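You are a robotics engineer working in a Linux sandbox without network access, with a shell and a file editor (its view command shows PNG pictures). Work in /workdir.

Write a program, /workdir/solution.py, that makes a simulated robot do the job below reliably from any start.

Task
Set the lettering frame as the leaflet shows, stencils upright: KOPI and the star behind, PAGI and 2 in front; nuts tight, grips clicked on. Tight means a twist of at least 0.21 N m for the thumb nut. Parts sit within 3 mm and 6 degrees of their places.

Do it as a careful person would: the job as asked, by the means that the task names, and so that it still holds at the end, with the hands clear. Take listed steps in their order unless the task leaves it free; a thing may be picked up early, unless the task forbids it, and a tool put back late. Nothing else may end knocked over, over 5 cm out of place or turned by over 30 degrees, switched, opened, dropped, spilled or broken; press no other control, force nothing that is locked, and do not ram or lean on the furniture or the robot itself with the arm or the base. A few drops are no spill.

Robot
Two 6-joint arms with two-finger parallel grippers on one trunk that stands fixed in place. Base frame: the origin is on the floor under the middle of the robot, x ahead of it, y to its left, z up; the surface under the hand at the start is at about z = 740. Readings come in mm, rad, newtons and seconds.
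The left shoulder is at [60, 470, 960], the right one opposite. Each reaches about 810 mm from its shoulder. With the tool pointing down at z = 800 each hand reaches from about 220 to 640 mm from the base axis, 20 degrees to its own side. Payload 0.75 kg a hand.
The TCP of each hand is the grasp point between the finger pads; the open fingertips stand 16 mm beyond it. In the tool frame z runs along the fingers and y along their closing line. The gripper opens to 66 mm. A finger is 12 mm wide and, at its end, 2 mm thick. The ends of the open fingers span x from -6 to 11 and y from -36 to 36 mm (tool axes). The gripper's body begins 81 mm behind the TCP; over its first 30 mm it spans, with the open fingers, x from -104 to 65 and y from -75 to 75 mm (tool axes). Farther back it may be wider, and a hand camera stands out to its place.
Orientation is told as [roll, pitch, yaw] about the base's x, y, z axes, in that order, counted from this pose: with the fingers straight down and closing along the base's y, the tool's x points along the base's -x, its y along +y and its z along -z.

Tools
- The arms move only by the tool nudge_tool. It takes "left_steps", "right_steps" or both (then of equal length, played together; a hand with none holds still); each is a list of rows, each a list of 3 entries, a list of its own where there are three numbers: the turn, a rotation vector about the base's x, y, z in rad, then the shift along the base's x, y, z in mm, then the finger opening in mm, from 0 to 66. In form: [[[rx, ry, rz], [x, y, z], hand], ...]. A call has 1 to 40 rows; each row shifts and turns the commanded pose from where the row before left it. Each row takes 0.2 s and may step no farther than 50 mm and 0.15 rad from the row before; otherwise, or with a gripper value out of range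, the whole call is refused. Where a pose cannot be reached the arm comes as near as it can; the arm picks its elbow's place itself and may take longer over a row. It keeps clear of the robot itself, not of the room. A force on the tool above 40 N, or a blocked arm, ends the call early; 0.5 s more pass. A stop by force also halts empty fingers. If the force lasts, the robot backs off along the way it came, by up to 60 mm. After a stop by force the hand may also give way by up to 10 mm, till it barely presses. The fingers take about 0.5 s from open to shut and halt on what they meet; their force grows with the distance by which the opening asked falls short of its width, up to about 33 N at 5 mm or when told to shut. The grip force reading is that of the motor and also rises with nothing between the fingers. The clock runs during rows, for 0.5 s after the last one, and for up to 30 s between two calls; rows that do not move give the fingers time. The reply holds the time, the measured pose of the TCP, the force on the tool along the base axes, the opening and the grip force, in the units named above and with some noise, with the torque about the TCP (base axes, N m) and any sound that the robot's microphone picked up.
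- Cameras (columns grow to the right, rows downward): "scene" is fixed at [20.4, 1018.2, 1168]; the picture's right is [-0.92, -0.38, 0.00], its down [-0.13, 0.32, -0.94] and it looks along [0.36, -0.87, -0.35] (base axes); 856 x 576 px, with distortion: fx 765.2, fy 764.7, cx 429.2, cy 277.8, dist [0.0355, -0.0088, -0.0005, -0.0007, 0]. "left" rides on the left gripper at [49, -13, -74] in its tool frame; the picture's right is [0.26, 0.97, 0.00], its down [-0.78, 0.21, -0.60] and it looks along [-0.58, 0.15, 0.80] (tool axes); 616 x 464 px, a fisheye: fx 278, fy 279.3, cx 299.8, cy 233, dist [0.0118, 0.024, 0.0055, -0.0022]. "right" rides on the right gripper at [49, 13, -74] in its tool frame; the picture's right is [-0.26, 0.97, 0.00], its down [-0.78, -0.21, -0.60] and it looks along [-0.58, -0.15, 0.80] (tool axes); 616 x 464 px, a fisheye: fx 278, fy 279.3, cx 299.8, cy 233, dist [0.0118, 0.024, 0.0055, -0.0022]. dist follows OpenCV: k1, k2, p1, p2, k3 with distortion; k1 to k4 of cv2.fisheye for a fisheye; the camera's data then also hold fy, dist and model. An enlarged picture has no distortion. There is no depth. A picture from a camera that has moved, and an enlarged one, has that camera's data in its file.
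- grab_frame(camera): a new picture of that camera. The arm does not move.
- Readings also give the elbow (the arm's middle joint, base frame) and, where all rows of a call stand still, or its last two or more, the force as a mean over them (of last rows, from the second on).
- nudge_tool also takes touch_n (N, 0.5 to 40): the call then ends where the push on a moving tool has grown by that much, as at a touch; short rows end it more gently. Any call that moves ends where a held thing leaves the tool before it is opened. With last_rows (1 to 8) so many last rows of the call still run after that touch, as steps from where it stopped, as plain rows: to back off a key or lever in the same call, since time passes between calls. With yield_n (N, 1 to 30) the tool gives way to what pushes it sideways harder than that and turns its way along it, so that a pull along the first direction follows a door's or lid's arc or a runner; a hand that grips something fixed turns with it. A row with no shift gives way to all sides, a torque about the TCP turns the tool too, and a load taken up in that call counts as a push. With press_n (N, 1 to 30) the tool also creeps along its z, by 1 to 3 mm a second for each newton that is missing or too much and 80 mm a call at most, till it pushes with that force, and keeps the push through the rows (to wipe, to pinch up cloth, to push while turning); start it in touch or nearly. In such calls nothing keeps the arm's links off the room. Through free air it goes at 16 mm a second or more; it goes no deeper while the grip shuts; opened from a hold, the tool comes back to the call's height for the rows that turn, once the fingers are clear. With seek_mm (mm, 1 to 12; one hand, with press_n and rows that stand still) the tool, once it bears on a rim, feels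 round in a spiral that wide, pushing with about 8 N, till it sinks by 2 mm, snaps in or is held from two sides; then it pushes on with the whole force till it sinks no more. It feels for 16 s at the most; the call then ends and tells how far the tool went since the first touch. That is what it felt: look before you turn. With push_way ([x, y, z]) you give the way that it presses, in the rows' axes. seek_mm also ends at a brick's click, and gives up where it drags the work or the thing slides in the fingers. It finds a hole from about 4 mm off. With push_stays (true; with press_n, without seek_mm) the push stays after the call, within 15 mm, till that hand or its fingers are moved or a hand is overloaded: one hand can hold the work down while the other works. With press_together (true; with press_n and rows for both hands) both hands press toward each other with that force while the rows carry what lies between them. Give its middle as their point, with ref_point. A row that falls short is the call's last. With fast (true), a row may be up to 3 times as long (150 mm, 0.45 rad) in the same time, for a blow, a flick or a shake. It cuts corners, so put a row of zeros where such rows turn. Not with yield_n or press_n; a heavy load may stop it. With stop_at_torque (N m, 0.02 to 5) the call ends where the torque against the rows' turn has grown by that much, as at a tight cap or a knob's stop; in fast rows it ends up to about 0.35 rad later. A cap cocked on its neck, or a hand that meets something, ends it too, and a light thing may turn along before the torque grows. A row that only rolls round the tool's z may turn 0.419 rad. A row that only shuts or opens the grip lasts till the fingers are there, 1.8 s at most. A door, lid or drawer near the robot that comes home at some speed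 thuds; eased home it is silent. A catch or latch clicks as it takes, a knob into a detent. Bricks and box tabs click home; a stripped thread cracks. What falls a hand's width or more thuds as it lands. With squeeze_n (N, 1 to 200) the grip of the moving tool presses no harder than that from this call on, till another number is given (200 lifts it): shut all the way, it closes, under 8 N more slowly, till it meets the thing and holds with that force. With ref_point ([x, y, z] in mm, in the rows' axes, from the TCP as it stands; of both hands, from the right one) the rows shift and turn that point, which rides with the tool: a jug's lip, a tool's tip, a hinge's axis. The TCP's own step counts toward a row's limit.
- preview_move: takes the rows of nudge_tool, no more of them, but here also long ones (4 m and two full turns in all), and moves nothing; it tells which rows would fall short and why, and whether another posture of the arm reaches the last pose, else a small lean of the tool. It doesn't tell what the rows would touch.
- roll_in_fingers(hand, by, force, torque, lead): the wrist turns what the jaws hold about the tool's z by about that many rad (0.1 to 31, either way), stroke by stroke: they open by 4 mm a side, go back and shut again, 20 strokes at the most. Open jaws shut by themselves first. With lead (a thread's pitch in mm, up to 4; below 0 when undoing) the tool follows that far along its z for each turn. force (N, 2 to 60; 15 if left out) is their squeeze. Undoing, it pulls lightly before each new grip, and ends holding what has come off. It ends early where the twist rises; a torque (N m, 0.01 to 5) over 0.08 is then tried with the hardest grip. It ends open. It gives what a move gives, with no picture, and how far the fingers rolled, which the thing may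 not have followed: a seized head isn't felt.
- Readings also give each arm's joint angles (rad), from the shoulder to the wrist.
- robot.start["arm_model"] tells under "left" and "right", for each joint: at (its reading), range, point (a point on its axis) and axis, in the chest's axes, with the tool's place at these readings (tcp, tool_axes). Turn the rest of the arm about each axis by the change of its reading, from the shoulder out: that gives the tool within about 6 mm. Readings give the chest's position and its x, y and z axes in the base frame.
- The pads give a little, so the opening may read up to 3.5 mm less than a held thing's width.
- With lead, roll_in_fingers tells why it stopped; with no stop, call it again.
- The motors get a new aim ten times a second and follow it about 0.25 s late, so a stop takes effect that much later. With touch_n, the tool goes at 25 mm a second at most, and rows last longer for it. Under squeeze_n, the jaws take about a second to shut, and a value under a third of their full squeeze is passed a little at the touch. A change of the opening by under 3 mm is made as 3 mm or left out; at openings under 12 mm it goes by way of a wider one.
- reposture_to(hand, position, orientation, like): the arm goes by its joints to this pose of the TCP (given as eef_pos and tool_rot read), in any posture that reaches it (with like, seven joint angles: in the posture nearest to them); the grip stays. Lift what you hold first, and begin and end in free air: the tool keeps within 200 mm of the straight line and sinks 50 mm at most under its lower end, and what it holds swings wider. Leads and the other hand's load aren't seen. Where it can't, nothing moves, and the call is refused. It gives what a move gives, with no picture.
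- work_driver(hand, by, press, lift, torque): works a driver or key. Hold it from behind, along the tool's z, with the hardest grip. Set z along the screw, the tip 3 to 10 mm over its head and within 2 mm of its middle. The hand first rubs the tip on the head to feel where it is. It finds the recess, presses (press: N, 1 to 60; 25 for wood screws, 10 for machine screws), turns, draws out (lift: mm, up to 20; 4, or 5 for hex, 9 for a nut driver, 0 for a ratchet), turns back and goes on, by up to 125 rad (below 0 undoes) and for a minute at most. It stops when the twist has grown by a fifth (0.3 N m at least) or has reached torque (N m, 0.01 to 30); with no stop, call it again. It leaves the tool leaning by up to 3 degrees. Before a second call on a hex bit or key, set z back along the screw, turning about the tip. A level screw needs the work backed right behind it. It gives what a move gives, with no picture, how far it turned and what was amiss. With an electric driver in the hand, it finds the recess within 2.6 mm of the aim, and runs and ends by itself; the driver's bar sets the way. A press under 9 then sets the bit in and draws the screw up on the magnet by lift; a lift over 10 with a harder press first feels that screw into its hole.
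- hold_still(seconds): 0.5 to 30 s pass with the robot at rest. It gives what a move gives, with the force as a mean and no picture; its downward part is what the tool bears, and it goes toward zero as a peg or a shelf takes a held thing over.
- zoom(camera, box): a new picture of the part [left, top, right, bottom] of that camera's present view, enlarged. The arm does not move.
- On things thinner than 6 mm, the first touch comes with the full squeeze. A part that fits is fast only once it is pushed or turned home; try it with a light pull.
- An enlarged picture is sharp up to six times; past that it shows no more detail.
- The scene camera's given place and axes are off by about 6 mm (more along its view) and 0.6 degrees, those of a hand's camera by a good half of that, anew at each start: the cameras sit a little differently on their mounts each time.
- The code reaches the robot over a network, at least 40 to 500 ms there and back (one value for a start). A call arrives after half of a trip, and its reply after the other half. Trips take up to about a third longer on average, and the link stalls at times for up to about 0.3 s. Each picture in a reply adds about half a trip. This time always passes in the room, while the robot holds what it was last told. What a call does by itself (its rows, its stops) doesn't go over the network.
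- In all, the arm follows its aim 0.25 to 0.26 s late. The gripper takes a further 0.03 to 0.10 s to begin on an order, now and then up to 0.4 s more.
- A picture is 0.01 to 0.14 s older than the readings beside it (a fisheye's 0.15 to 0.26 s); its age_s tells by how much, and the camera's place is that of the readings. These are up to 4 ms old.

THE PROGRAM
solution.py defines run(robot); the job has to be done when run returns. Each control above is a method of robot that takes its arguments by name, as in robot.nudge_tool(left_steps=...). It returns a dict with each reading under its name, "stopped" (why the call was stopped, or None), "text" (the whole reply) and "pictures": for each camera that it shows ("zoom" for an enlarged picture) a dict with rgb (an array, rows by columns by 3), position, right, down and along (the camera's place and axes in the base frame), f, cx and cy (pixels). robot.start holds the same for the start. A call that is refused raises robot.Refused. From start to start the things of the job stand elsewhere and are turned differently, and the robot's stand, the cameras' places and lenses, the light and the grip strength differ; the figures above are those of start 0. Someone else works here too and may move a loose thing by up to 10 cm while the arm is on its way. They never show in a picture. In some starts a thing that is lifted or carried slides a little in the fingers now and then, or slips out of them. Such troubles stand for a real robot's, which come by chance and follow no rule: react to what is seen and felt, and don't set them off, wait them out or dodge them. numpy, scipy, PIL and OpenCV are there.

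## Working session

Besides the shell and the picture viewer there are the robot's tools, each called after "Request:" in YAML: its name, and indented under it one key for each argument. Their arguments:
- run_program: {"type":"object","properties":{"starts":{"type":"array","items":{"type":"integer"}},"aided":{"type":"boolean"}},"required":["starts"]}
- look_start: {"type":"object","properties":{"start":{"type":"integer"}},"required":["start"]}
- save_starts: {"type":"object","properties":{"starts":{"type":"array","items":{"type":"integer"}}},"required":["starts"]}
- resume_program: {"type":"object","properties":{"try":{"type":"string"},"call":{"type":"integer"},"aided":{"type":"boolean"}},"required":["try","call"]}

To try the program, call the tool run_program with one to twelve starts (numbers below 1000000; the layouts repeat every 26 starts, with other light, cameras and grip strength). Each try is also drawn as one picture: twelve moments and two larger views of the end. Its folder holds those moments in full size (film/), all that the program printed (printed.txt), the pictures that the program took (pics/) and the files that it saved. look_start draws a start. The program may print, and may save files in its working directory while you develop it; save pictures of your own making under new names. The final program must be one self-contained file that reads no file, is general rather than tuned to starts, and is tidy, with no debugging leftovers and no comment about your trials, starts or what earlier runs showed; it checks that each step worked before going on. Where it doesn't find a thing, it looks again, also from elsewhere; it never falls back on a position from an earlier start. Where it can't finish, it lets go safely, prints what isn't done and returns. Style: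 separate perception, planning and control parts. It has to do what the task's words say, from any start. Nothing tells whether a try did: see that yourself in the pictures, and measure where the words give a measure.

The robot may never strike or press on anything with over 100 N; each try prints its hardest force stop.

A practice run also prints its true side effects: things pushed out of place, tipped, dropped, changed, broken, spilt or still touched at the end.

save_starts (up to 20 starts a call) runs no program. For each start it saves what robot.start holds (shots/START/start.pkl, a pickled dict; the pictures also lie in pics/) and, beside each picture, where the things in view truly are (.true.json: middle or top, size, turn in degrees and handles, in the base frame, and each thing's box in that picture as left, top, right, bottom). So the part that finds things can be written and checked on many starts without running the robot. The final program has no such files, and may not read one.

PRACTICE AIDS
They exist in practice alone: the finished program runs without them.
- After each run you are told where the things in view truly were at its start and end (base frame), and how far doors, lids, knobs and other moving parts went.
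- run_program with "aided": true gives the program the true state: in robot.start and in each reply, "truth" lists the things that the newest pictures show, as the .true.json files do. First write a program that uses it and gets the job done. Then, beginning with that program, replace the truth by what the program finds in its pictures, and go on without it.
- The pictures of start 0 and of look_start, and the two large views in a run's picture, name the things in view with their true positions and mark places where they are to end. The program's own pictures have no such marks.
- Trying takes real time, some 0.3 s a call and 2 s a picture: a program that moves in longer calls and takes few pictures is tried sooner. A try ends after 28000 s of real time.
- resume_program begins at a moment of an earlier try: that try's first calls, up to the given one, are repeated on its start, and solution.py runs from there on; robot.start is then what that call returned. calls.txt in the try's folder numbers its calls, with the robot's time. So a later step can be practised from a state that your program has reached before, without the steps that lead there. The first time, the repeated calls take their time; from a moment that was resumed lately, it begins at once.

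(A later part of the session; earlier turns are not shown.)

```bash
cd /workdir && cat src/d_find.py src/d_sight.py
```

```text
# =====================================================================================
# Perception: finding things
# =====================================================================================

def level_grid(xs, ys, z, cell):
    """Points on a level; rows run along x, columns along y."""
    x, y = np.meshgrid(*(np.arange(first, last + 1e-6 * cell, cell) for first, last in (xs, ys)), indexing="ij")
    return np.dstack([x, y, np.full(x.shape, float(z))])


def seen_at(view, points, bodies=()):
    """How the picture looks at these points, and which of them it shows."""
    shown = view.visible(points.reshape(-1, 3), bodies).reshape(points.shape[:-1])
    return view.sample(view.looks, view.project(points)), shown


def detail(values, shown, reach):
    """The values less their local mean; zero where nothing is shown."""
    weight = shown.astype(np.float32)
    mean = cv2.GaussianBlur(values * weight[..., None], (0, 0), reach)
    return (values - mean / (cv2.GaussianBlur(weight, (0, 0), reach)[..., None] + 1e-3)) * weight[..., None]


def best_places(scores, count, apart):
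    """Indices of the highest peaks; the last two axes are places."""
    scores, found = scores.copy(), []
    for _ in range(count):
        index = np.unravel_index(scores.argmax(), scores.shape)
        found.append((scores[index], index))
        i, j = index[-2:]
        scores[..., max(i - apart, 0):i + apart + 1, max(j - apart, 0):j + apart + 1] = -np.inf
    return found


def flat_guesses(views, shape, level, xs, ys, yaws, count, contrast=0.5, cell=3.0):
    """Poses (x, y, yaw) at which a flat shape, seen from above on the board, best matches the pictures' hues."""
    grid = level_grid(xs, ys, level, cell)
    total, weight = np.zeros(grid.shape[:2] + (2,), np.float32), np.zeros(grid.shape[:2], np.float32)
    for view in views:
        looks, shown = seen_at(view, grid)
        total += np.clip(detail(looks[..., 1:], shown, 30 / cell), -contrast, contrast)
        weight += shown
    hues = total / np.maximum(weight, 1)[..., None]
    half = cell * np.ceil(shape.radius / cell + 3)
    patch = level_grid((-half, half), (-half, half), 0, cell)
    scores = []
    for yaw in yaws:
        eye = Z * 1e4
        paint = cast([Body(shape, flat_pose(0, 0, 0, yaw))], eye, unit(patch.reshape(-1, 3) - eye))[1]
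        model = LOOKS[np.where(paint == UNKNOWN, BOARD, paint), 1:].reshape(patch.shape[:2] + (2,))
        near = ndimage.binary_dilation((paint != UNKNOWN).reshape(patch.shape[:2]), iterations=int(15 / cell))
        model = np.clip(detail(model.astype(np.float32), near, 30 / cell), -0.5, 0.5)
        scores.append(sum(cv2.filter2D(hues[..., k], -1, model[..., k], borderType=cv2.BORDER_CONSTANT)
                          for k in range(2)) / (model ** 2).sum())
    return [np.r_[grid[i, j, :2], yaws[k]] for _, (k, i, j) in best_places(np.array(scores), count, int(30 / cell))]


def colour_cast(view, scene):
    """How the light and the camera shift the looks in this view, judged by the board."""
    points = apply(scene.frame.T, level_grid(BOARD_X, BOARD_Y, 0, 12)).reshape(-1, 3)
    looks, shown = seen_at(view, points, scene.bodies)
    weights = 1 / np.linalg.norm(points[shown] - view.at, axis=1) ** 2
    if shown.sum() < 20:
        return np.zeros(3)
    return np.quantile(looks[shown], 0.5, axis=0, weights=weights, method="inverted_cdf") - LOOKS[BOARD]


def ramp(values, low, high):
    return np.clip((values - low) / (high - low), 0, 1)


def closed(image, radius):
    """The image with its dark spots up to this radius filled in."""
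    disc = cv2.getStructuringElement(cv2.MORPH_ELLIPSE, (2 * int(radius) + 1,) * 2)
    return cv2.morphologyEx(image.astype(np.float32), cv2.MORPH_CLOSE, disc)


def telltale(shape, looks, shown, cell):
    """For looks on a level grid: how surely each shows the colour that marks this kind of part."""
    light, red_blue, red_green = np.moveaxis(looks, -1, 0)
    if shape is KNOB:
        return ramp(red_green, 0.42, 0.7)
    if shape is STENCIL:
        return ramp(-red_blue, 0.35, 0.6)
    around = closed(np.where(shown, light, 0), 26 / cell)
    return ramp(around - light, 0.15, 0.45) * ramp(np.abs(red_blue), 0.25, 0.12) * ramp(np.abs(red_green), 0.11, 0.05)


def hint_map(shape, views, scene, heights, cell=3.0):
    """Points just over the known surfaces, and how much the views tell of an unknown part at each."""
    grid = apply(scene.frame.T, level_grid((TABLE_EDGE - 25, BOARD_X[1] + 15), np.multiply(BOARD_Y, 1.04), 0, cell))
    ground = heights(grid.reshape(-1, 3)).reshape(grid.shape[:2])
    grid[..., 2] = np.maximum(ground + {STENCIL: 3.3, NUT: 10, KNOB: 14}[shape], BOARD_Z)
    total, weight = np.zeros(grid.shape[:2]), np.full(grid.shape[:2], 0.15)
    for view in views:
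        rays = unit(grid - view.at).reshape(-1, 3)
        depth, paint, owner = cast(scene.bodies + view.hand, view.at, rays)
        pixels = view.project(grid)
        explained = (paint == FINGER) | (paint == RED) | (paint == BLACK) | (paint == BLUE)
        shown = view.inside(pixels) & ~ndimage.binary_dilation(explained.reshape(grid.shape[:2]), iterations=2)
        worth = shown * (rays[:, 2] ** 2).reshape(shown.shape) * ramp(np.linalg.norm(grid - view.at, axis=-1), 520, 250)
        total += worth * telltale(shape, view.sample(view.looks, pixels) - colour_cast(view, scene), shown, cell)
        weight += worth
    return grid, total / weight


def axis_turns(rings, spins):
    """Rotations that tip z by each ring's angle toward so many headings, after each spin about z."""
    return [turn(Z * 2 * np.pi * k / count) @ turn(Y * tip * DEG) @ turn(Z * spin * DEG)
            for tip, count in rings for k in range(count) for spin in spins]


# The ways in which a part may lie, the usual ones first.
POSTURES = {
    STENCIL: [axis_turns([(0, 1)], range(0, 180, 15)),
              axis_turns([(20, 6), (180, 1)], range(0, 180, 22)) + axis_turns([(90, 16)], (0, 90))],
    NUT: [axis_turns([(0, 1), (180, 1)], (0, 15, 30)),
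          axis_turns([(22, 8), (50, 12), (130, 12), (158, 8)], (0, 22.5)) + axis_turns([(90, 16)], (0,))],
    KNOB: [axis_turns([(0, 1), (180, 1), (55, 12), (83, 16), (110, 12)], (0,))],
    PLATE: [axis_turns([(0, 1)], (0,))]}


def nearest_views(views, point, scene, count):
    """The views that show the surroundings of a point best; newer ones count for more."""
    ring = point + 16 * np.array([X, Y, -X, -Y, Z, 2 * X, 2 * Y, -2 * X, -2 * Y])
    worth = [view.visible(ring, scene.fixtures, 12).mean() ** 2 / norm(point - view.at) for view in views]
    order = np.argsort(worth)[::-1][:count]
    return [views[k] for k in order if worth[k] > 0.25 * worth[order[0]] and worth[k] > 0]


def lowest_gap(shape, T, heights):
    """How far a part at this pose floats over what is under it."""
    points = apply(T, PART_SKINS[shape])
    return float(np.sort(points[:, 2] - heights(points))[1])


def refine(body, views, scene, information, reaches=(6, 4, 2.5), prior=None):
    """Fits a body to the views; returns the share and number of its outline's points that agree."""
    outlines, _ = fit([(view, body) for view in views], [(body, body.T if prior is None else prior, information)],
                      scene.bodies, reaches, limit=250)
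    body.outlines = outlines #DEV
    return agreement(outlines)


def refit(body, views, scene, information, reaches=(7, 4, 2.5), behind=UNKNOWN):
    """Fits a body to the views; returns the fit's merit from 0 to 1."""
    outlines, _ = fit([(view, body) for view in views], [(body, body.T, information)], scene.bodies, reaches,
                      limit=250, behind=behind)
    body.outlines = outlines #DEV
    misses = np.concatenate([np.where(o.found, o.misses(), 9) for o in outlines if len(o)] + [[9] * 5])
    distance = min(norm(view.at - body.at) for view in views)
    return float(np.exp(-0.5 * (misses / max(0.9, 130 / distance)) ** 2).mean())


def rim_centre(seed, views, cell=1.5):
    """The middle of the pale rim of a stencil near the seed, at the seed's level."""
    grid = level_grid((-66, 66), (-66, 66), 0, cell)
    ridges, weight = 0, 0.3
    for view in views:
        looks, shown = seen_at(view, seed + grid)
        pale = looks[..., 0] - np.abs(looks[..., 1] - np.median(looks[..., 1]) + 0.3)
        ridges, weight = ridges + shown * ramp(pale + closed(-pale, 5 / cell), 0.05, 0.3), weight + shown
    scores = 0
    for yaw in np.arange(0, 180, 10) * DEG:
        outside = (np.abs(grid[20:-20, 20:-20] @ turn(Z * yaw))[..., :2] - (23.75, 17.75)).max(-1)
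        ring = (np.abs(outside) < 2.5).astype(np.float32)
        scores = np.maximum(scores, cv2.filter2D((ridges / weight).astype(np.float32), -1, ring / ring.sum()))
    scores *= np.linalg.norm(grid, axis=-1) < 32
    return seed + grid[np.unravel_index(scores.argmax(), scores.shape)]


def search_pose(shape, seed, views, scene, heights):
    """The likeliest pose of a part near the seed, and its merit from 0 to 1."""
    shifts = level_grid((-10, 10), (-10, 10), 0, 2.5).reshape(-1, 3)
    levels = np.unique(np.quantile(heights(seed + shifts * shape.radius / 12), (0.25, 0.85), method="nearest").round())
    seeds = [rim_centre(np.r_[seed[:2], level + 16], views) if shape is STENCIL else seed for level in levels]
    best, merit = None, 0
    for group, rotations in enumerate(POSTURES[shape]):
        trials = []
        for rotation, (level, seed) in itertools.product(rotations, zip(levels, seeds)):
            body = Body(shape, pose((*seed[:2], level - (shape.corners @ rotation[2]).min()), rotation))
            outlines = [o for o in (Outline(view, body, scene.bodies, 50) for view in views) if len(o)]
            if outlines:
                scores = sum(edge_scores([o], o.view.project(apply(body.T, o.local) + shifts[:, None]), 3) * len(o)
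                             for o in outlines) / (sum(map(len, outlines)) + 10)
                trials.append((scores.max(), moved(body.T, shifts[scores.argmax()])))
        for _, T in sorted(trials, key=lambda trial: -trial[0])[:12 if group or shape is KNOB else 4]:
            body = Body(shape, T)
            share, count = refine(body, views, scene, spread(6, 20 * DEG), (6, 5, 4, 2.5))
            floating = max(abs(lowest_gap(shape, body.T, heights)) - 1.5, 0)
            worth = fine_merit(body.outlines) * count / (count + 8) - min(0.05 * floating, 0.25)
            if worth > merit:
                best, merit = body, worth
            if merit > 0.8:
                break
        if merit > 0.72:
            break
    return best, merit


def fine_merit(outlines):
    misses = np.concatenate([np.where(o.found, o.misses(), 9) for o in outlines if len(o)] + [[9]])
    return float(np.exp(-0.5 * (misses / 0.9) ** 2).mean())


def find_parts(shape, count, views, scene, heights, cell=3.0):
    """Adds to the scene up to so many parts of this shape that the views show and the scene lacks."""
    grid, hints = hint_map(shape, views, scene, heights, cell)
    hints = cv2.GaussianBlur(hints, (0, 0), (10 if shape is STENCIL else 7) / cell)
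    found = []
    for _ in range(count + 6):
        seed = grid[np.unravel_index(hints.argmax(), hints.shape)]
        if len(found) == count or hints.max() < (0.03 if shape is STENCIL else 0.25):
            break
        near = nearest_views(views, seed, scene, 4)
        body, merit = search_pose(shape, seed, near, scene, heights)
        LOGF.append((shape,seed,hints.max(),merit,body,near)) #DEV
        hints[np.linalg.norm((grid - seed)[..., :2], axis=-1) < 16] = 0
        if merit > 0.55 and all(norm(body.at - part.at) > 0.8 * shape.radius for part in scene.parts):
            found.append(body)
            scene.parts.append(body)
            hints[np.linalg.norm((grid - body.at)[..., :2], axis=-1) < 1.1 * shape.radius] = 0
    return found
LOGF=[] #DEV


def find_plate(views, scene):
    """The clamp plate, if the views show it lying flat."""
    corners = apply(scene.frame.T, BENCH.solids[0].corners)
    xs, ys = np.c_[corners.min(0) - 60, corners.max(0) + 60][:2]
    shifts = level_grid((-30, 30), (-12, 12), 0, 2.0).reshape(-1, 3)[:, [1, 0, 2]]
    best, most = None, 0.6
    for x, y, yaw in flat_guesses(views, PLATE, BOARD_Z + 16, xs, ys, np.arange(0, 180, 5) * DEG, 4, 0.08):
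        plate = Body(PLATE, flat_pose(x, y, BOARD_Z + 13, yaw), "plate")
        near = nearest_views(views, plate.at, scene, 5)
        for _ in range(2):
            outlines = [o for o in (Outline(view, plate, scene.bodies, 150) for view in near) if len(o)]
            if outlines:
                scores = sum(edge_scores([o], o.view.project(apply(plate.T, o.local + shifts[:, None])), 3) * len(o)
                             for o in outlines)
                plate.T = plate.T @ pose(shifts[scores.argmax()])
                share, count = refine(plate, near, scene, spread((8, 8, 4), 3 * DEG), (6, 4, 2.5))
                LOGF.append((PLATE,share,count,plate)) #DEV
                if share > most and count > 100:
                    best, most = copy.copy(plate), share
        if most > 0.8:
            break
    return best


def floor_picture(body, views):
    """A stencil's floor as the views show it: 1 in the sign, 0 beside it; and how well each cell was seen."""
    points = apply(body.T, level_grid((18, -18), (13.5, -13.5), -5, -1.5))
    total, weight = 0, np.full(points.shape[:2], 1e-6)
    for view in views:
        shown = ndimage.binary_erosion(view.visible(points.reshape(-1, 3), [Body(STENCIL_WALLS, body.T)])
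                                       .reshape(weight.shape), border_value=1)
        if shown.sum() > 60:
            red = view.sample(view.colour, view.project(points))[..., 0]
            bright = np.maximum(ndimage.maximum_filter(red * shown, 5), 0.6 * np.quantile(red[shown], 0.92))
            worth = shown * (150 / norm(view.at - body.at)) ** 4 * (unit(view.at - body.at) @ body.T[:3, 2]) ** 2
            total, weight = total + worth * ramp(red / bright, 0.35, 0.85), weight + worth
    return total / weight, np.minimum(weight / 0.03, 1)


def sign_misfits(body, views):
    """How badly each of the signs fits a stencil, as its axes stand and turned half round."""
    picture, weight = floor_picture(body, views)
    nudges = list(itertools.product((-1, 0, 1), repeat=2))
    return np.array([[min((weight * (picture - np.roll(GLYPHS[sign][::way, ::way], nudge, (0, 1))) ** 2).sum()
                          for nudge in nudges) for way in (1, -1)] for sign in SIGNS])


# =====================================================================================
# Perception: the hands' cameras
# =====================================================================================

class Scene:
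    """What is known of the things on the bench."""

    def __init__(self):
        self.frame, self.bench = Body(FRAME, np.eye(4), "frame"), Body(BENCH, np.eye(4), "bench")
        self.parts, self.kept_free = [], []

    def put_frame(self, T):
        self.frame.T = self.bench.T = T

    @property
    def fixtures(self):
        return [self.frame, self.bench]

    @property
    def bodies(self):
        return self.fixtures + self.parts

    @contextlib.contextmanager
    def without(self, *parts):
        before, self.parts = self.parts, [part for part in self.parts if part not in parts]
        try:
            yield
        finally:
            self.parts = before + [part for part in self.parts if part not in before]


class Sight:
    """Turns the hands' pictures into views whose poses are known against the frame."""

    def __init__(self, calibration, scene):
        self.calibration, self.scene, self.calibrated = calibration, scene, set()

    def view(self, picture, hand, opening, load=None, grip=None):
        view = View(picture)
        view.side, view.opening, view.load, view.grip = hand, opening, load, grip
        view.reading = view.told @ inverse(self.calibration.told_mounts[hand])
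        self.predict(view)
        return view

    def predict(self, view):
        """Puts the view where the calibration expects it."""
        view.T, slopes = self.calibration.camera(view.side, view.reading)
        tool = inverse(self.calibration.mount(view.side))
        view.carried = hand_bodies(tool, view.opening)
        if view.load:
            view.carried.append(Body(view.load.shape, tool @ inverse(view.grip)))
        return slopes

    def tool(self, view):
        return view.T @ inverse(self.calibration.mount(view.side))

    def find_frame(self, view):
        """Localises a view of a hand that is not yet calibrated; True if the frame was found."""
        for x, y, yaw in flat_guesses([view], FRAME, BOARD_Z + FRAME_TOP, (250, 800), (-400, 600),
                                      np.arange(-30, 31, 5) * DEG, 3):
            if not self.calibrated:
                self.calibration.state[48:] = x, y, yaw
                self.scene.put_frame(self.calibration.frame)
            if self.localise(view, self.scene.frame.T @ inverse(flat_pose(x, y, BOARD_Z, yaw))):
                self.calibrated.add(view.side)
                return True
        return False

    def localise(self, view, hint=np.eye(4)):
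        """Fits a view to the frame and the bench and lets the calibration learn from it."""
        scene, calibration = self.scene, self.calibration
        slopes = self.predict(view)
        expected, doubt = view.T, calibration.doubt(slopes)
        information = np.linalg.inv(doubt)
        vague = np.sqrt((np.diag(doubt)[3:] + np.diag(doubt)[:3] / 250 ** 2).max())
        view.T = hint @ expected
        reaches, least_share, least_count = (4, 2.5), 0.55, 30
        if vague > 0.5 * DEG:
            angle = min(2.5 * vague, 8 * DEG)
            aim_view(view, scene.fixtures, scene.bodies, angle, np.linspace(-angle, angle, 5) / 2)
            reaches, least_share, least_count = (8, 5, 5, 4, 2.5), 0.65, 150 if vague > 2 * DEG else 60
        outlines, (remaining,) = fit([(view, body) for body in scene.fixtures], [(view, expected, information)],
                                     scene.bodies, reaches)
        share, count = agreement(outlines)
        step = gap(view.T, expected)
        view.share, view.step, view.count, view.chi, view.outlines = share, step, count, step @ information @ step, outlines #DEV
        if share < least_share or count < least_count or step @ information @ step > 60:
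            view.T = expected
            return False
        calibration.learn(slopes, step, remaining)
        view.T = calibration.frame @ inverse(scene.frame.T) @ view.T
        scene.put_frame(calibration.frame)
        return True

    def fit_mount(self, view):
        """Learns the camera's place on the hand from the outline of the empty fingers."""
        calibration, probe = self.calibration, copy.copy(view)
        probe.T = expected = calibration.mount(view.side)
        probe.carried, hand = [], hand_bodies(np.eye(4), view.opening)
        slopes = calibration.mount_slopes(view.side)
        doubt = calibration.doubt(slopes)
        reaches = (22, 14, 8, 4, 2.5) if np.trace(doubt[:3, :3]) > 4 else (5, 3, 2.5)
        outlines, (remaining,) = fit([(probe, tip) for tip in hand[:2]], [(probe, expected, np.linalg.inv(doubt))],
                                     hand, reaches, behind=METAL)
        view.mshare=[agreement([outline])[0] for outline in outlines] #DEV
        if min(agreement([outline])[0] for outline in outlines) > 0.7:
            calibration.learn(slopes, gap(probe.T, expected), remaining)

    def fit_grip(self, view, part, grip):
        """The tool's pose in the axes of the part that it holds, as the view shows it, and the fit's merit."""
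        probe, tool = copy.copy(view), self.tool(view)
        probe.carried = view.carried[:-1]
        held = Body(part.shape, tool @ inverse(grip))
        axes = np.kron(np.eye(2), tool[:3, :3])
        information = axes @ spread((2, 0.5, 2), np.array([1.5, 4, 1.5]) * DEG) @ axes.T
        merit = refit(held, [probe], self.scene, information, (12, 8, 4, 2.5), METAL)
        view.held=held #DEV
        return (inverse(held.T) @ tool if merit > 0.45 else grip), merit
```

```bash
cd /workdir && cat src/e_kinematics.py src/f_room.py src/g_plan.py
```

```text
# =====================================================================================
# Planning: kinematics
# =====================================================================================

TOOL_DOWN = np.diag([-1.0, 1.0, -1.0])


def tool_axes(yaw, tilt=0.0, lean=0.0):
    """Fingers down and closing along heading(yaw + 90 deg), then tilted about the closing line.

    A positive tilt swings the fingertips toward heading(yaw) and lowers the camera's side;
    lean then swings them sideways, toward heading(yaw + 90 deg).
    """
    return turn(Z * yaw) @ turn(X * lean) @ turn(-Y * tilt) @ TOOL_DOWN


def tool_angles(T):
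    """Yaw, tilt and lean of a tool's pose."""
    yaw, lean, tilt = Rotation.from_matrix(T[:3, :3] @ TOOL_DOWN).as_euler("ZXY")
    return np.array([yaw, -tilt, lean])


class Kinematics:
    """One arm's chain: waist, shoulder, elbow and a roll-pitch-roll wrist."""

    def __init__(self, model, chest):
        used = [i for i, (low, high) in enumerate(model["range"]) if high > low]
        self.used = used
        self.rest = np.array(model["at"])[used]
        self.limits = np.array(model["range"])[used]
        self.points = np.array(model["point"])[used] + chest
        self.axes = unit(np.array(model["axis"])[used])
        u, _, v = np.linalg.svd(np.array(model["tool_axes"]).T)
        self.rest_tool = pose(np.array(model["tcp"]) + chest, u @ v)
        self.shoulder, elbow, wrist = self.points[1], self.points[2], self.points[4]
        self.upper, self.fore = norm(elbow - self.shoulder), norm(wrist - elbow)
        self.wrist_in_tool = apply(inverse(self.rest_tool), wrist)
        rise = np.arccos((elbow - self.shoulder)[2] / self.upper)
        self.shoulder_zero = rise - self.rest[1]
        self.elbow_zero = np.arccos((wrist - elbow)[2] / self.fore) - rise - self.rest[2]
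        self.waist_zero = np.arctan2(*(wrist - self.shoulder)[1::-1]) - self.axes[0, 2] * self.rest[0]

    def forward(self, q):
        """The tool's pose, and the Jacobian of its shift and turn."""
        T, axes, points = np.eye(4), [], []
        for axis, point, angle in zip(self.axes, self.points, np.asarray(q) - self.rest):
            axes.append(T[:3, :3] @ axis)
            points.append(apply(T, point))
            T = T @ swung(np.eye(4), point, axis * angle)
        T = T @ self.rest_tool
        return T, np.c_[np.cross(axes, T[:3, 3] - np.array(points)), axes].T

    def wrist(self, T):
        """From the shoulder to the wrist, for one tool pose or an array of them."""
        return T[..., :3, :3] @ self.wrist_in_tool + T[..., :3, 3] - self.shoulder

    def azimuth(self, T):
        offset = self.wrist(T)
        return np.arctan2(offset[..., 1], offset[..., 0])

    def spare_reach(self, T, errors):
        """How much farther out, level, the wrist could go from this pose, given the joints' errors."""
        x, y, z = np.moveaxis(self.wrist(T), -1, 0)
        lowest = self.limits[1, 1] + errors[1] + self.shoulder_zero
        bend = self.limits[2, 0] + errors[2] + self.elbow_zero
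        longest = norm((self.upper + self.fore * np.cos(bend), self.fore * np.sin(bend)))
        drop = self.upper * np.cos(lowest) - z
        farthest = np.where(drop > -self.fore * np.cos(lowest + bend),
                            self.upper * np.sin(lowest) + np.sqrt(np.maximum(self.fore ** 2 - drop ** 2, 0)),
                            np.sqrt(np.maximum(longest ** 2 - z ** 2, 0)))
        return farthest - np.hypot(x, y)

    def solve(self, T):
        """Joint angles, elbow up and wrist bent down, for a pose within reach (or an array of poses)."""
        offset, azimuth = self.wrist(T), self.azimuth(T)
        span = np.linalg.norm(offset, axis=-1)
        bend = np.arccos(np.clip((span ** 2 - self.upper ** 2 - self.fore ** 2) / (2 * self.upper * self.fore), -1, 1))
        rise = (np.arccos(offset[..., 2] / span)
                - np.arctan2(self.fore * np.sin(bend), self.upper + self.fore * np.cos(bend)))
        cos, sin, slope = np.cos(azimuth)[..., None], np.sin(azimuth)[..., None], (rise + bend)[..., None]
        # The tool's axes, as seen from the forearm.
        outward, across = cos * T[..., 0, :3] + sin * T[..., 1, :3], cos * T[..., 1, :3] - sin * T[..., 0, :3]
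        along = np.sin(slope) * outward + np.cos(slope) * T[..., 2, :3]
        under = np.cos(slope) * outward - np.sin(slope) * T[..., 2, :3]
        hand = np.sign(self.axes[0, 2])
        return np.stack([hand * wrap(azimuth - self.waist_zero), rise - self.shoulder_zero, bend - self.elbow_zero,
                         hand * np.arctan2(across[..., 2], under[..., 2]), np.arccos(np.clip(along[..., 2], -1, 1)),
                         hand * np.arctan2(along[..., 1], -along[..., 0])], -1)

    def spare_turn(self, T):
        """The least room that the wrist's joints have left, its stretched pose counting as a limit."""
        twist, pitch, roll = np.moveaxis(self.solve(T)[..., 3:], -1, 0)
        return np.minimum.reduce([1.75 - np.abs(twist), self.limits[4, 1] - pitch, pitch - 0.2,
                                  self.limits[5, 1] - np.abs(roll)])


# =====================================================================================
# Planning: free room and routes
# =====================================================================================

MARGINS = (1, 2, 4, 6, 9, 12)
MAP_CORNER, MAP_SIZE = np.array([100.0, -700.0]), (850, 1500)


def skin(solids, spacing):
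    """Points strewn over the faces of solids."""
    points = []
    for solid in solids:
        for a, b, c in solid.corners[ConvexHull(solid.corners).simplices]:
            count = int(max(norm(a - b), norm(b - c), norm(c - a)) / spacing) + 1
            points += [(a * i + b * j + c * (count - i - j)) / count
                       for i in range(count + 1) for j in range(count + 1 - i)]
    points = np.array(points)
    return points[np.unique(np.round(points / (0.7 * spacing)), axis=0, return_index=True)[1]]


TIP_SKIN = np.r_[skin(FINGERTIPS[1].solids, 4), FINGERTIPS[1].corners]
ROOT_SKIN = np.r_[skin(FINGER_ROOTS[1].solids, 12), FINGER_ROOTS[1].corners]
BLOCK_SKIN = np.vstack([skin(HAND_BLOCKS, 14)] + [block.corners for block in HAND_BLOCKS])
PART_SKINS = {shape: np.r_[skin(shape.solids, 6), shape.corners] for shape in (STENCIL, PLATE, NUT, KNOB)}


def hand_skin(opening):
    """Points on the fingertips, and on the rest of the hand."""
    tips, roots = (np.vstack([(points + Y * opening / 2) * (1, s, 1) for s in (1, -1)])
                   for points in (TIP_SKIN, ROOT_SKIN))
    return tips, np.r_[roots, BLOCK_SKIN]


def map_cells(points):
    cells = (points[..., :2] - MAP_CORNER + 0.5).astype(np.int32)
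    return np.clip(cells[..., 0], 0, MAP_SIZE[0] - 1), np.clip(cells[..., 1], 0, MAP_SIZE[1] - 1)


def raise_map(heights, body):
    """Enters a body's upper surface in a height map of 1 mm cells."""
    for solid in body.shape.solids:
        rows, columns = map_cells(apply(body.T, solid.corners))
        x, y = np.ogrid[rows.min():rows.max() + 1, columns.min():columns.max() + 1]
        top, bottom = np.full((x.size, y.size), np.inf, np.float32), np.float32(-np.inf)
        for a, b, c, d in (solid.planes @ inverse(body.T)):
            level = -(a * (x + MAP_CORNER[0]) + b * (y + MAP_CORNER[1]) + d).astype(np.float32)
            if c > -1e-4:
                top = np.minimum(top, level / np.float32(max(c, 1e-4)))
            else:
                bottom = np.maximum(bottom, level / np.float32(c))
        heights[x, y] = np.maximum(heights[x, y], np.where(top > np.maximum(bottom, 600), top, 0))


class Room:
    """Height maps of the scene, widened by each of the margins."""

    def __init__(self, scene, without=()):
        self.heights = np.full(MAP_SIZE, TABLE_Z, np.float32)
        for body in scene.bodies + scene.kept_free + [Body(STAND, np.eye(4)), Body(SURROUNDS, scene.frame.T)]:
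            if body not in without:
                raise_map(self.heights, body)
        self.widened = [cv2.dilate(self.heights, cv2.getStructuringElement(cv2.MORPH_ELLIPSE, (2 * m + 1,) * 2))
                        for m in MARGINS]

    def depth(self, points, level):
        """How far the points (or each set of them) reach under the map of this level of margin."""
        return (self.widened[level][map_cells(points)] - points[..., 2]).max(-1)

    def margins(self, tools, opening):
        """For each tool: its fingertips' side room (0 if none; the hand needs more), and the room under them."""
        tips, rest = (np.float32(points) @ np.float32(tools[:, :3, :3]).swapaxes(1, 2) + np.float32(tools[:, None, :3, 3])
                      for points in hand_skin(opening))
        side, free = np.zeros(len(tools)), np.arange(len(tools))
        for level in range(len(MARGINS) - 2):
            free = free[self.depth(tips[free], level) < 0.5]
            free = free[self.depth(rest[free], level + 2) < -MARGINS[level + 1]]
            side[free] = MARGINS[level]
        return side, -self.depth(tips, 0)

    def rise(self, tool, points, headroom):
        """How far a tool has to go up to give its points this headroom and the widest margin."""
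        return max(self.depth(apply(tool, points), -1) + headroom, 0)

    def free_spots(self, radius, count):
        """So many spots on the board, spread out, that have this much room around them."""
        room = cv2.distanceTransform((np.abs(self.heights - BOARD_Z) < 1).astype(np.uint8), cv2.DIST_L2, 5)
        spots = []
        while len(spots) < count and room.max() > radius:
            row, column = np.unravel_index(np.minimum(room, radius + 25).argmax(), room.shape)
            spots.append(np.r_[MAP_CORNER + (row, column), BOARD_Z, room[row, column] - radius])
            cv2.circle(room, (int(column), int(row)), 45, 0, -1)
        return np.array(spots).reshape(-1, 4)


class Reach:
    """What one arm can reach, by its calibration."""

    def __init__(self, calibration, side):
        self.side, self.chain = side, calibration.chains[side]
        self.to_arm = inverse(calibration.foot(side))
        stretched = self.chain.forward(np.array([0.6, 1.0, 0.7, 0, 1, 0]))[1]
        self.errors = calibration.joint_errors(side, stretched)

    def spare(self, tool):
        return self.chain.spare_reach(self.to_arm @ tool, self.errors)

    def strain(self, tool, least=4.0):
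        """0 for an easy pose, more toward the arm's limits, infinite beyond them; also for arrays of poses."""
        spare, wrist = self.spare(tool), self.chain.spare_turn(self.to_arm @ tool)
        return np.where((spare < least) | (spare > 380) | (wrist < 0.08), np.inf,
                        np.maximum(1 - spare / 45, 0) + np.maximum(1 - wrist / 0.4, 0))


def route(chain, room, start, end, points, headroom=14):
    """Poses from start to end that keep the tool's points over everything on the way."""
    first, last = tool_angles(start), tool_angles(end)
    for angles, T in ((first, start), (last, end)):
        angles[0] = chain.azimuth(T) + wrap(angles[0] - chain.azimuth(T))
    wrists = [apply(T, chain.wrist_in_tool) for T in (start, end)]
    poses = []
    for share in np.linspace(0, 1, int(max(norm(wrists[1] - wrists[0]) / 15, norm(last - first) / 0.08)) + 2):
        axes = tool_axes(*(first + share * (last - first)))
        position = wrists[0] + share * (wrists[1] - wrists[0]) - axes @ chain.wrist_in_tool
        poses.append(pose((*position[:2], start[2, 3] + share * (end[2, 3] - start[2, 3])), axes))
    heights = np.array([T[2, 3] + room.rise(T, points, headroom) for T in poses])
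    steps = np.abs(np.subtract.outer(*[np.arange(len(poses))] * 2))
    for T, height in zip(poses, (heights - 10 * np.maximum(steps - 1, 0)).max(1)):
        T[2, 3] = height
    return poses + [end]


def lookout(reach, room, mount, point, distance, direction, yaw=None):
    """A pose from which the hand's camera sees the point beside the fingers, looking about this way."""
    ray = unit(mount[:3, :3] @ (0, -0.4, 1))
    azimuth = np.arctan2(*(point - reach.chain.shoulder)[1::-1])
    points = np.vstack(hand_skin(66))
    best, least = None, np.inf
    for heading_angle, tilt in itertools.product(azimuth + np.arange(-90, 91, 15) * DEG, np.arange(-30, 46, 7.5) * DEG):
        axes = tool_axes(heading_angle, tilt)
        tool = pose(point - axes @ (mount[:3, 3] + ray * distance), axes)
        cost = 3 * norm(axes @ ray - unit(direction)) + 0.3 * abs(wrap(heading_angle - (azimuth if yaw is None else yaw)))
        if cost < least:
            cost += reach.strain(tool, 15)
        if cost < least and not room.rise(tool, points, 15):
            best, least = tool, cost
    return best


# =====================================================================================
# Planning: grips and transfers
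# =====================================================================================

PAD = np.array([3.4, 0, 11.0])       # the point of the pads that a grip is centred on
PAD_CELLS = np.array([(x, 0, z) for x in np.arange(-0.6, 8, 2) for z in np.arange(1, 16, 2)])
FINGER_ROOM = 8.0                    # the opening beyond a part's width that a plan makes sure of
HOP_COST = 3.0


class Handling:
    """The ways to hold one kind of part, and the ways to put it down for a new grip."""

    def __init__(self, faces, spins, rests, widest_tilt=180, lever_cost=0.01):
        """Each face: the tool's yaw, the width, the face's half length and span of z, and where to hold it."""
        rows = []
        for yaw, width, half, (low, high), alongs, heights in faces:
            for tilt, along, z in itertools.product(np.arange(-widest_tilt, widest_tilt, 7.5) * DEG, alongs, heights):
                axes, direction = tool_axes(yaw * DEG, tilt), heading(yaw * DEG)
                grip = pose(direction * along + Z * z - axes @ PAD, axes)
                pad = apply(grip, PAD_CELLS)
                area = 4 * np.sum((np.abs(pad @ direction) < half) & (pad[:, 2] > low) & (pad[:, 2] < high))
                if area > 35:
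                    rows.append((grip, width, max(90 - area, 0) / 40 + lever_cost * abs(along)))
        self.grips, self.widths, self.costs = (np.array(column) for column in zip(*rows))
        self.spins = np.array([flat_pose(0, 0, 0, 2 * np.pi * k / spins) for k in range(spins)])
        self.rests = [(turn(Z * 2 * np.pi * k / count) @ rotation, cost)
                      for rotation, count, cost in rests for k in range(count)]


HANDLING = {
    STENCIL: Handling([(yaw, 40, 26, (-6, 8), (0, 10, -10, 19, -19), (-4.5, 0, 3.5, 6)) for yaw in (0, 180)]
                      + [(yaw, 52, 20, (-6, 8), (0, 12, -12), (-4.5, 0, 3.5, 6)) for yaw in (90, 270)], 1,
                      [(np.eye(3), 16, 0), (turn(X * 90 * DEG), 8, 1), (turn(X * -90 * DEG), 8, 1)]),
    PLATE: Handling([(yaw, 33, 100, (-5, 5), (0, 20, -20, 40, -40), (1.5,)) for yaw in (90, 270)], 2, [], 53, 0.03),
    NUT: Handling([(0, 27.5, 5.7, (-2.6, 8), (0,), (2.7,))], 8,
                  [(np.eye(3), 3, 0), (turn(Y * 90 * DEG), 12, 1)]
                  + [(turn(Y * tip * DEG), 12, tip / 40) for tip in (10, 20)]),
    KNOB: Handling([(0, 27.5, 6, (3, 16), (0,), (9,))], 24,
                   [(np.eye(3), 1, 0), (turn(Y * 83 * DEG), 12, 1), (turn(Y * np.pi), 1, 1)])}


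def centred(grip, planned):
    """The grip once the closing fingers have centred the part and squared it to the pads, as in the plan."""
    pad = apply(grip, PAD)
    grip = swung(grip, pad, np.cross(grip[:3, 1], planned[:3, 1]))
    return moved(grip, planned[:3, 1] * ((planned[:3, 3] - pad) @ planned[:3, 1]))


class Hop:
    """One pick and place: the arm, the grip and the tool's two poses; last if it ends at the goal."""

    def __init__(self, side, grip, width, pick, place, last, cost):
        self.side, self.grip, self.width, self.pick, self.place = side, grip, width, pick, place
        self.last, self.cost = last, cost


class Planner:
    """Finds how a part gets to a goal: in one grip, or by way of the board with a new grip or the other arm."""

    def __init__(self, part, room, reaches):
        self.part, self.room, self.reaches, self.handling = part, room, reaches, HANDLING[part.shape]

    def tools(self, T):
        """The tool's poses, by spin and grip, on a part at this pose."""
        if self.part.shape is KNOB and abs(T[2, 2]) < 0.95:
            T = T @ flat_pose(0, 0, 0, np.arctan2(T[2, 1], T[2, 0]))
        return (T @ self.handling.spins)[:, None] @ self.handling.grips

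    @staticmethod
    def posture_costs(tools):
        """Upright tools are best; a camera that is tipped down sees less."""
        tilt, lean = np.arccos(np.clip(-tools[..., 2, 2], -1, 1)), np.arcsin(np.minimum(np.abs(tools[..., 2, 1]), 1))
        cost = (0.9 + 0.4 * (tools[..., 2, 0] < 0)) * (tilt / (45 * DEG)) ** 2 + 1.5 * (lean / (20 * DEG)) ** 2
        return np.where((tilt > 56 * DEG) | (lean > 24 * DEG), np.inf, cost)

    def room_costs(self, tools, widths):
        costs = np.zeros(len(tools))
        for width in np.unique(widths):
            side, under = self.room.margins(tools[widths == width], width + FINGER_ROOM)
            costs[widths == width] = (np.where(side > 0, np.interp(side, (1, 2, 4, 6), (1.5, 0.8, 0.25, 0)), np.inf)
                                      + 0.1 * np.maximum(4 - under, 0))
        return costs

    def costs(self, T, turns=(0,), rough=False):
        """What each tool on a part at this pose costs, by arm, spin and grip.

        The hand must also be able to turn the part about the vertical by each of the turns.
        A rough cost takes no account of what stands nearby.
        """
        tools = self.tools(T)
        posture = self.posture_costs(tools)
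        spin, grip = np.nonzero(np.isfinite(posture))
        worst = np.zeros((len(self.reaches), len(grip)))
        for angle in turns:
            turned = swung(np.eye(4), T[:3, 3], Z * angle) @ tools[spin, grip]
            cost = np.array([reach.strain(turned) for reach in self.reaches])
            if not rough:
                open_to = np.isfinite(cost + worst).any(0)
                cost[:, open_to] += self.room_costs(turned[open_to], self.handling.widths[grip[open_to]])
            worst = np.maximum(worst, cost)
        costs = np.full((len(self.reaches),) + posture.shape, np.inf)
        costs[:, spin, grip] = worst + posture[spin, grip]
        return costs

    def stops(self, goal):
        """Poses on the board at which the part may be put down, with their costs."""
        shape, found = self.part.shape, []
        for x, y, z, spare in self.room.free_spots(shape.radius + 6, 60):
            way = norm((x, y) - self.part.at[:2]) + norm((x, y) - goal[:2, 3])
            found.append((way / 700 + max(25 - spare, 0) / 40, x, y, z))
        upright = self.part.T[2, 2] > (0.5 if shape is STENCIL else -0.4)
        rests = [(R, cost) for R, cost in self.handling.rests if not (upright and shape is STENCIL and cost)]
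        return [(pose((x, y, z - (shape.corners @ R[2]).min()), R), cost + extra)
                for cost, x, y, z in sorted(found)[:22] for R, extra in rests]

    def plan(self, goals, turns=(0,), shun=()):
        """The first hop toward the cheapest of the goals, which are pairs of pose and cost; None if there is none.

        Grips like those of the hops to shun cost more.
        """
        handling = self.handling
        picks = self.costs(self.part.T)
        for hop in shun:
            alike = np.abs(self.tools(self.part.T)[..., :3, :3] - hop.pick[:3, :3]).max((-1, -2)) < 0.25
            picks[HANDS.index(hop.side)] += 1.5 * alike
        start = picks.min(1) + handling.costs + HOP_COST
        places = [T for T, _ in goals]
        tables = [self.costs(T, turns) + cost for T, cost in goals]
        ends = np.array([table.min(1) for table in tables])
        checked = set(range(len(goals)))
        if (start + ends).min() > HOP_COST + 2.5:
            stops = self.stops(goals[0][0])
            places += [T for T, _ in stops]
            ends = np.concatenate([ends] + [self.costs(T, rough=True).min(1)[None] + cost / 2 for T, cost in stops])
        while True:
            # What is left to pay once the part lies at each place; nothing at a goal.
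            left = np.where(np.arange(len(places)) < len(goals), 0, np.inf)
            for _ in range(3):
                onward = (ends + left[:, None, None]).min(0) + handling.costs + HOP_COST
                left[len(goals):] = (ends[len(goals):] + onward).min((1, 2), initial=np.inf)
            path, held = [], start
            while not path or path[-1][0] >= len(goals):
                total = held + ends + left[:, None, None]
                if not np.isfinite(total.min()) or len(path) > 4:
                    return None
                path.append((*np.unravel_index(total.argmin(), total.shape), total.min()))
                held = ends[path[-1][0]] + handling.costs + HOP_COST
            unchecked = {step[0] for step in path} - checked
            if not unchecked:
                break
            for index in unchecked:
                ends[index] = self.costs(places[index]).min(1) + stops[index - len(goals)][1] / 2
            checked |= unchecked
        index, arm, grip, cost = path[0]
        table = tables[index] if index < len(goals) else self.costs(places[index])
        return Hop(HANDS[arm], handling.grips[grip], handling.widths[grip],
                   self.tools(self.part.T)[picks[arm, :, grip].argmin(), grip],
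                   self.tools(places[index])[table[arm, :, grip].argmin(), grip], index < len(goals), cost)
```

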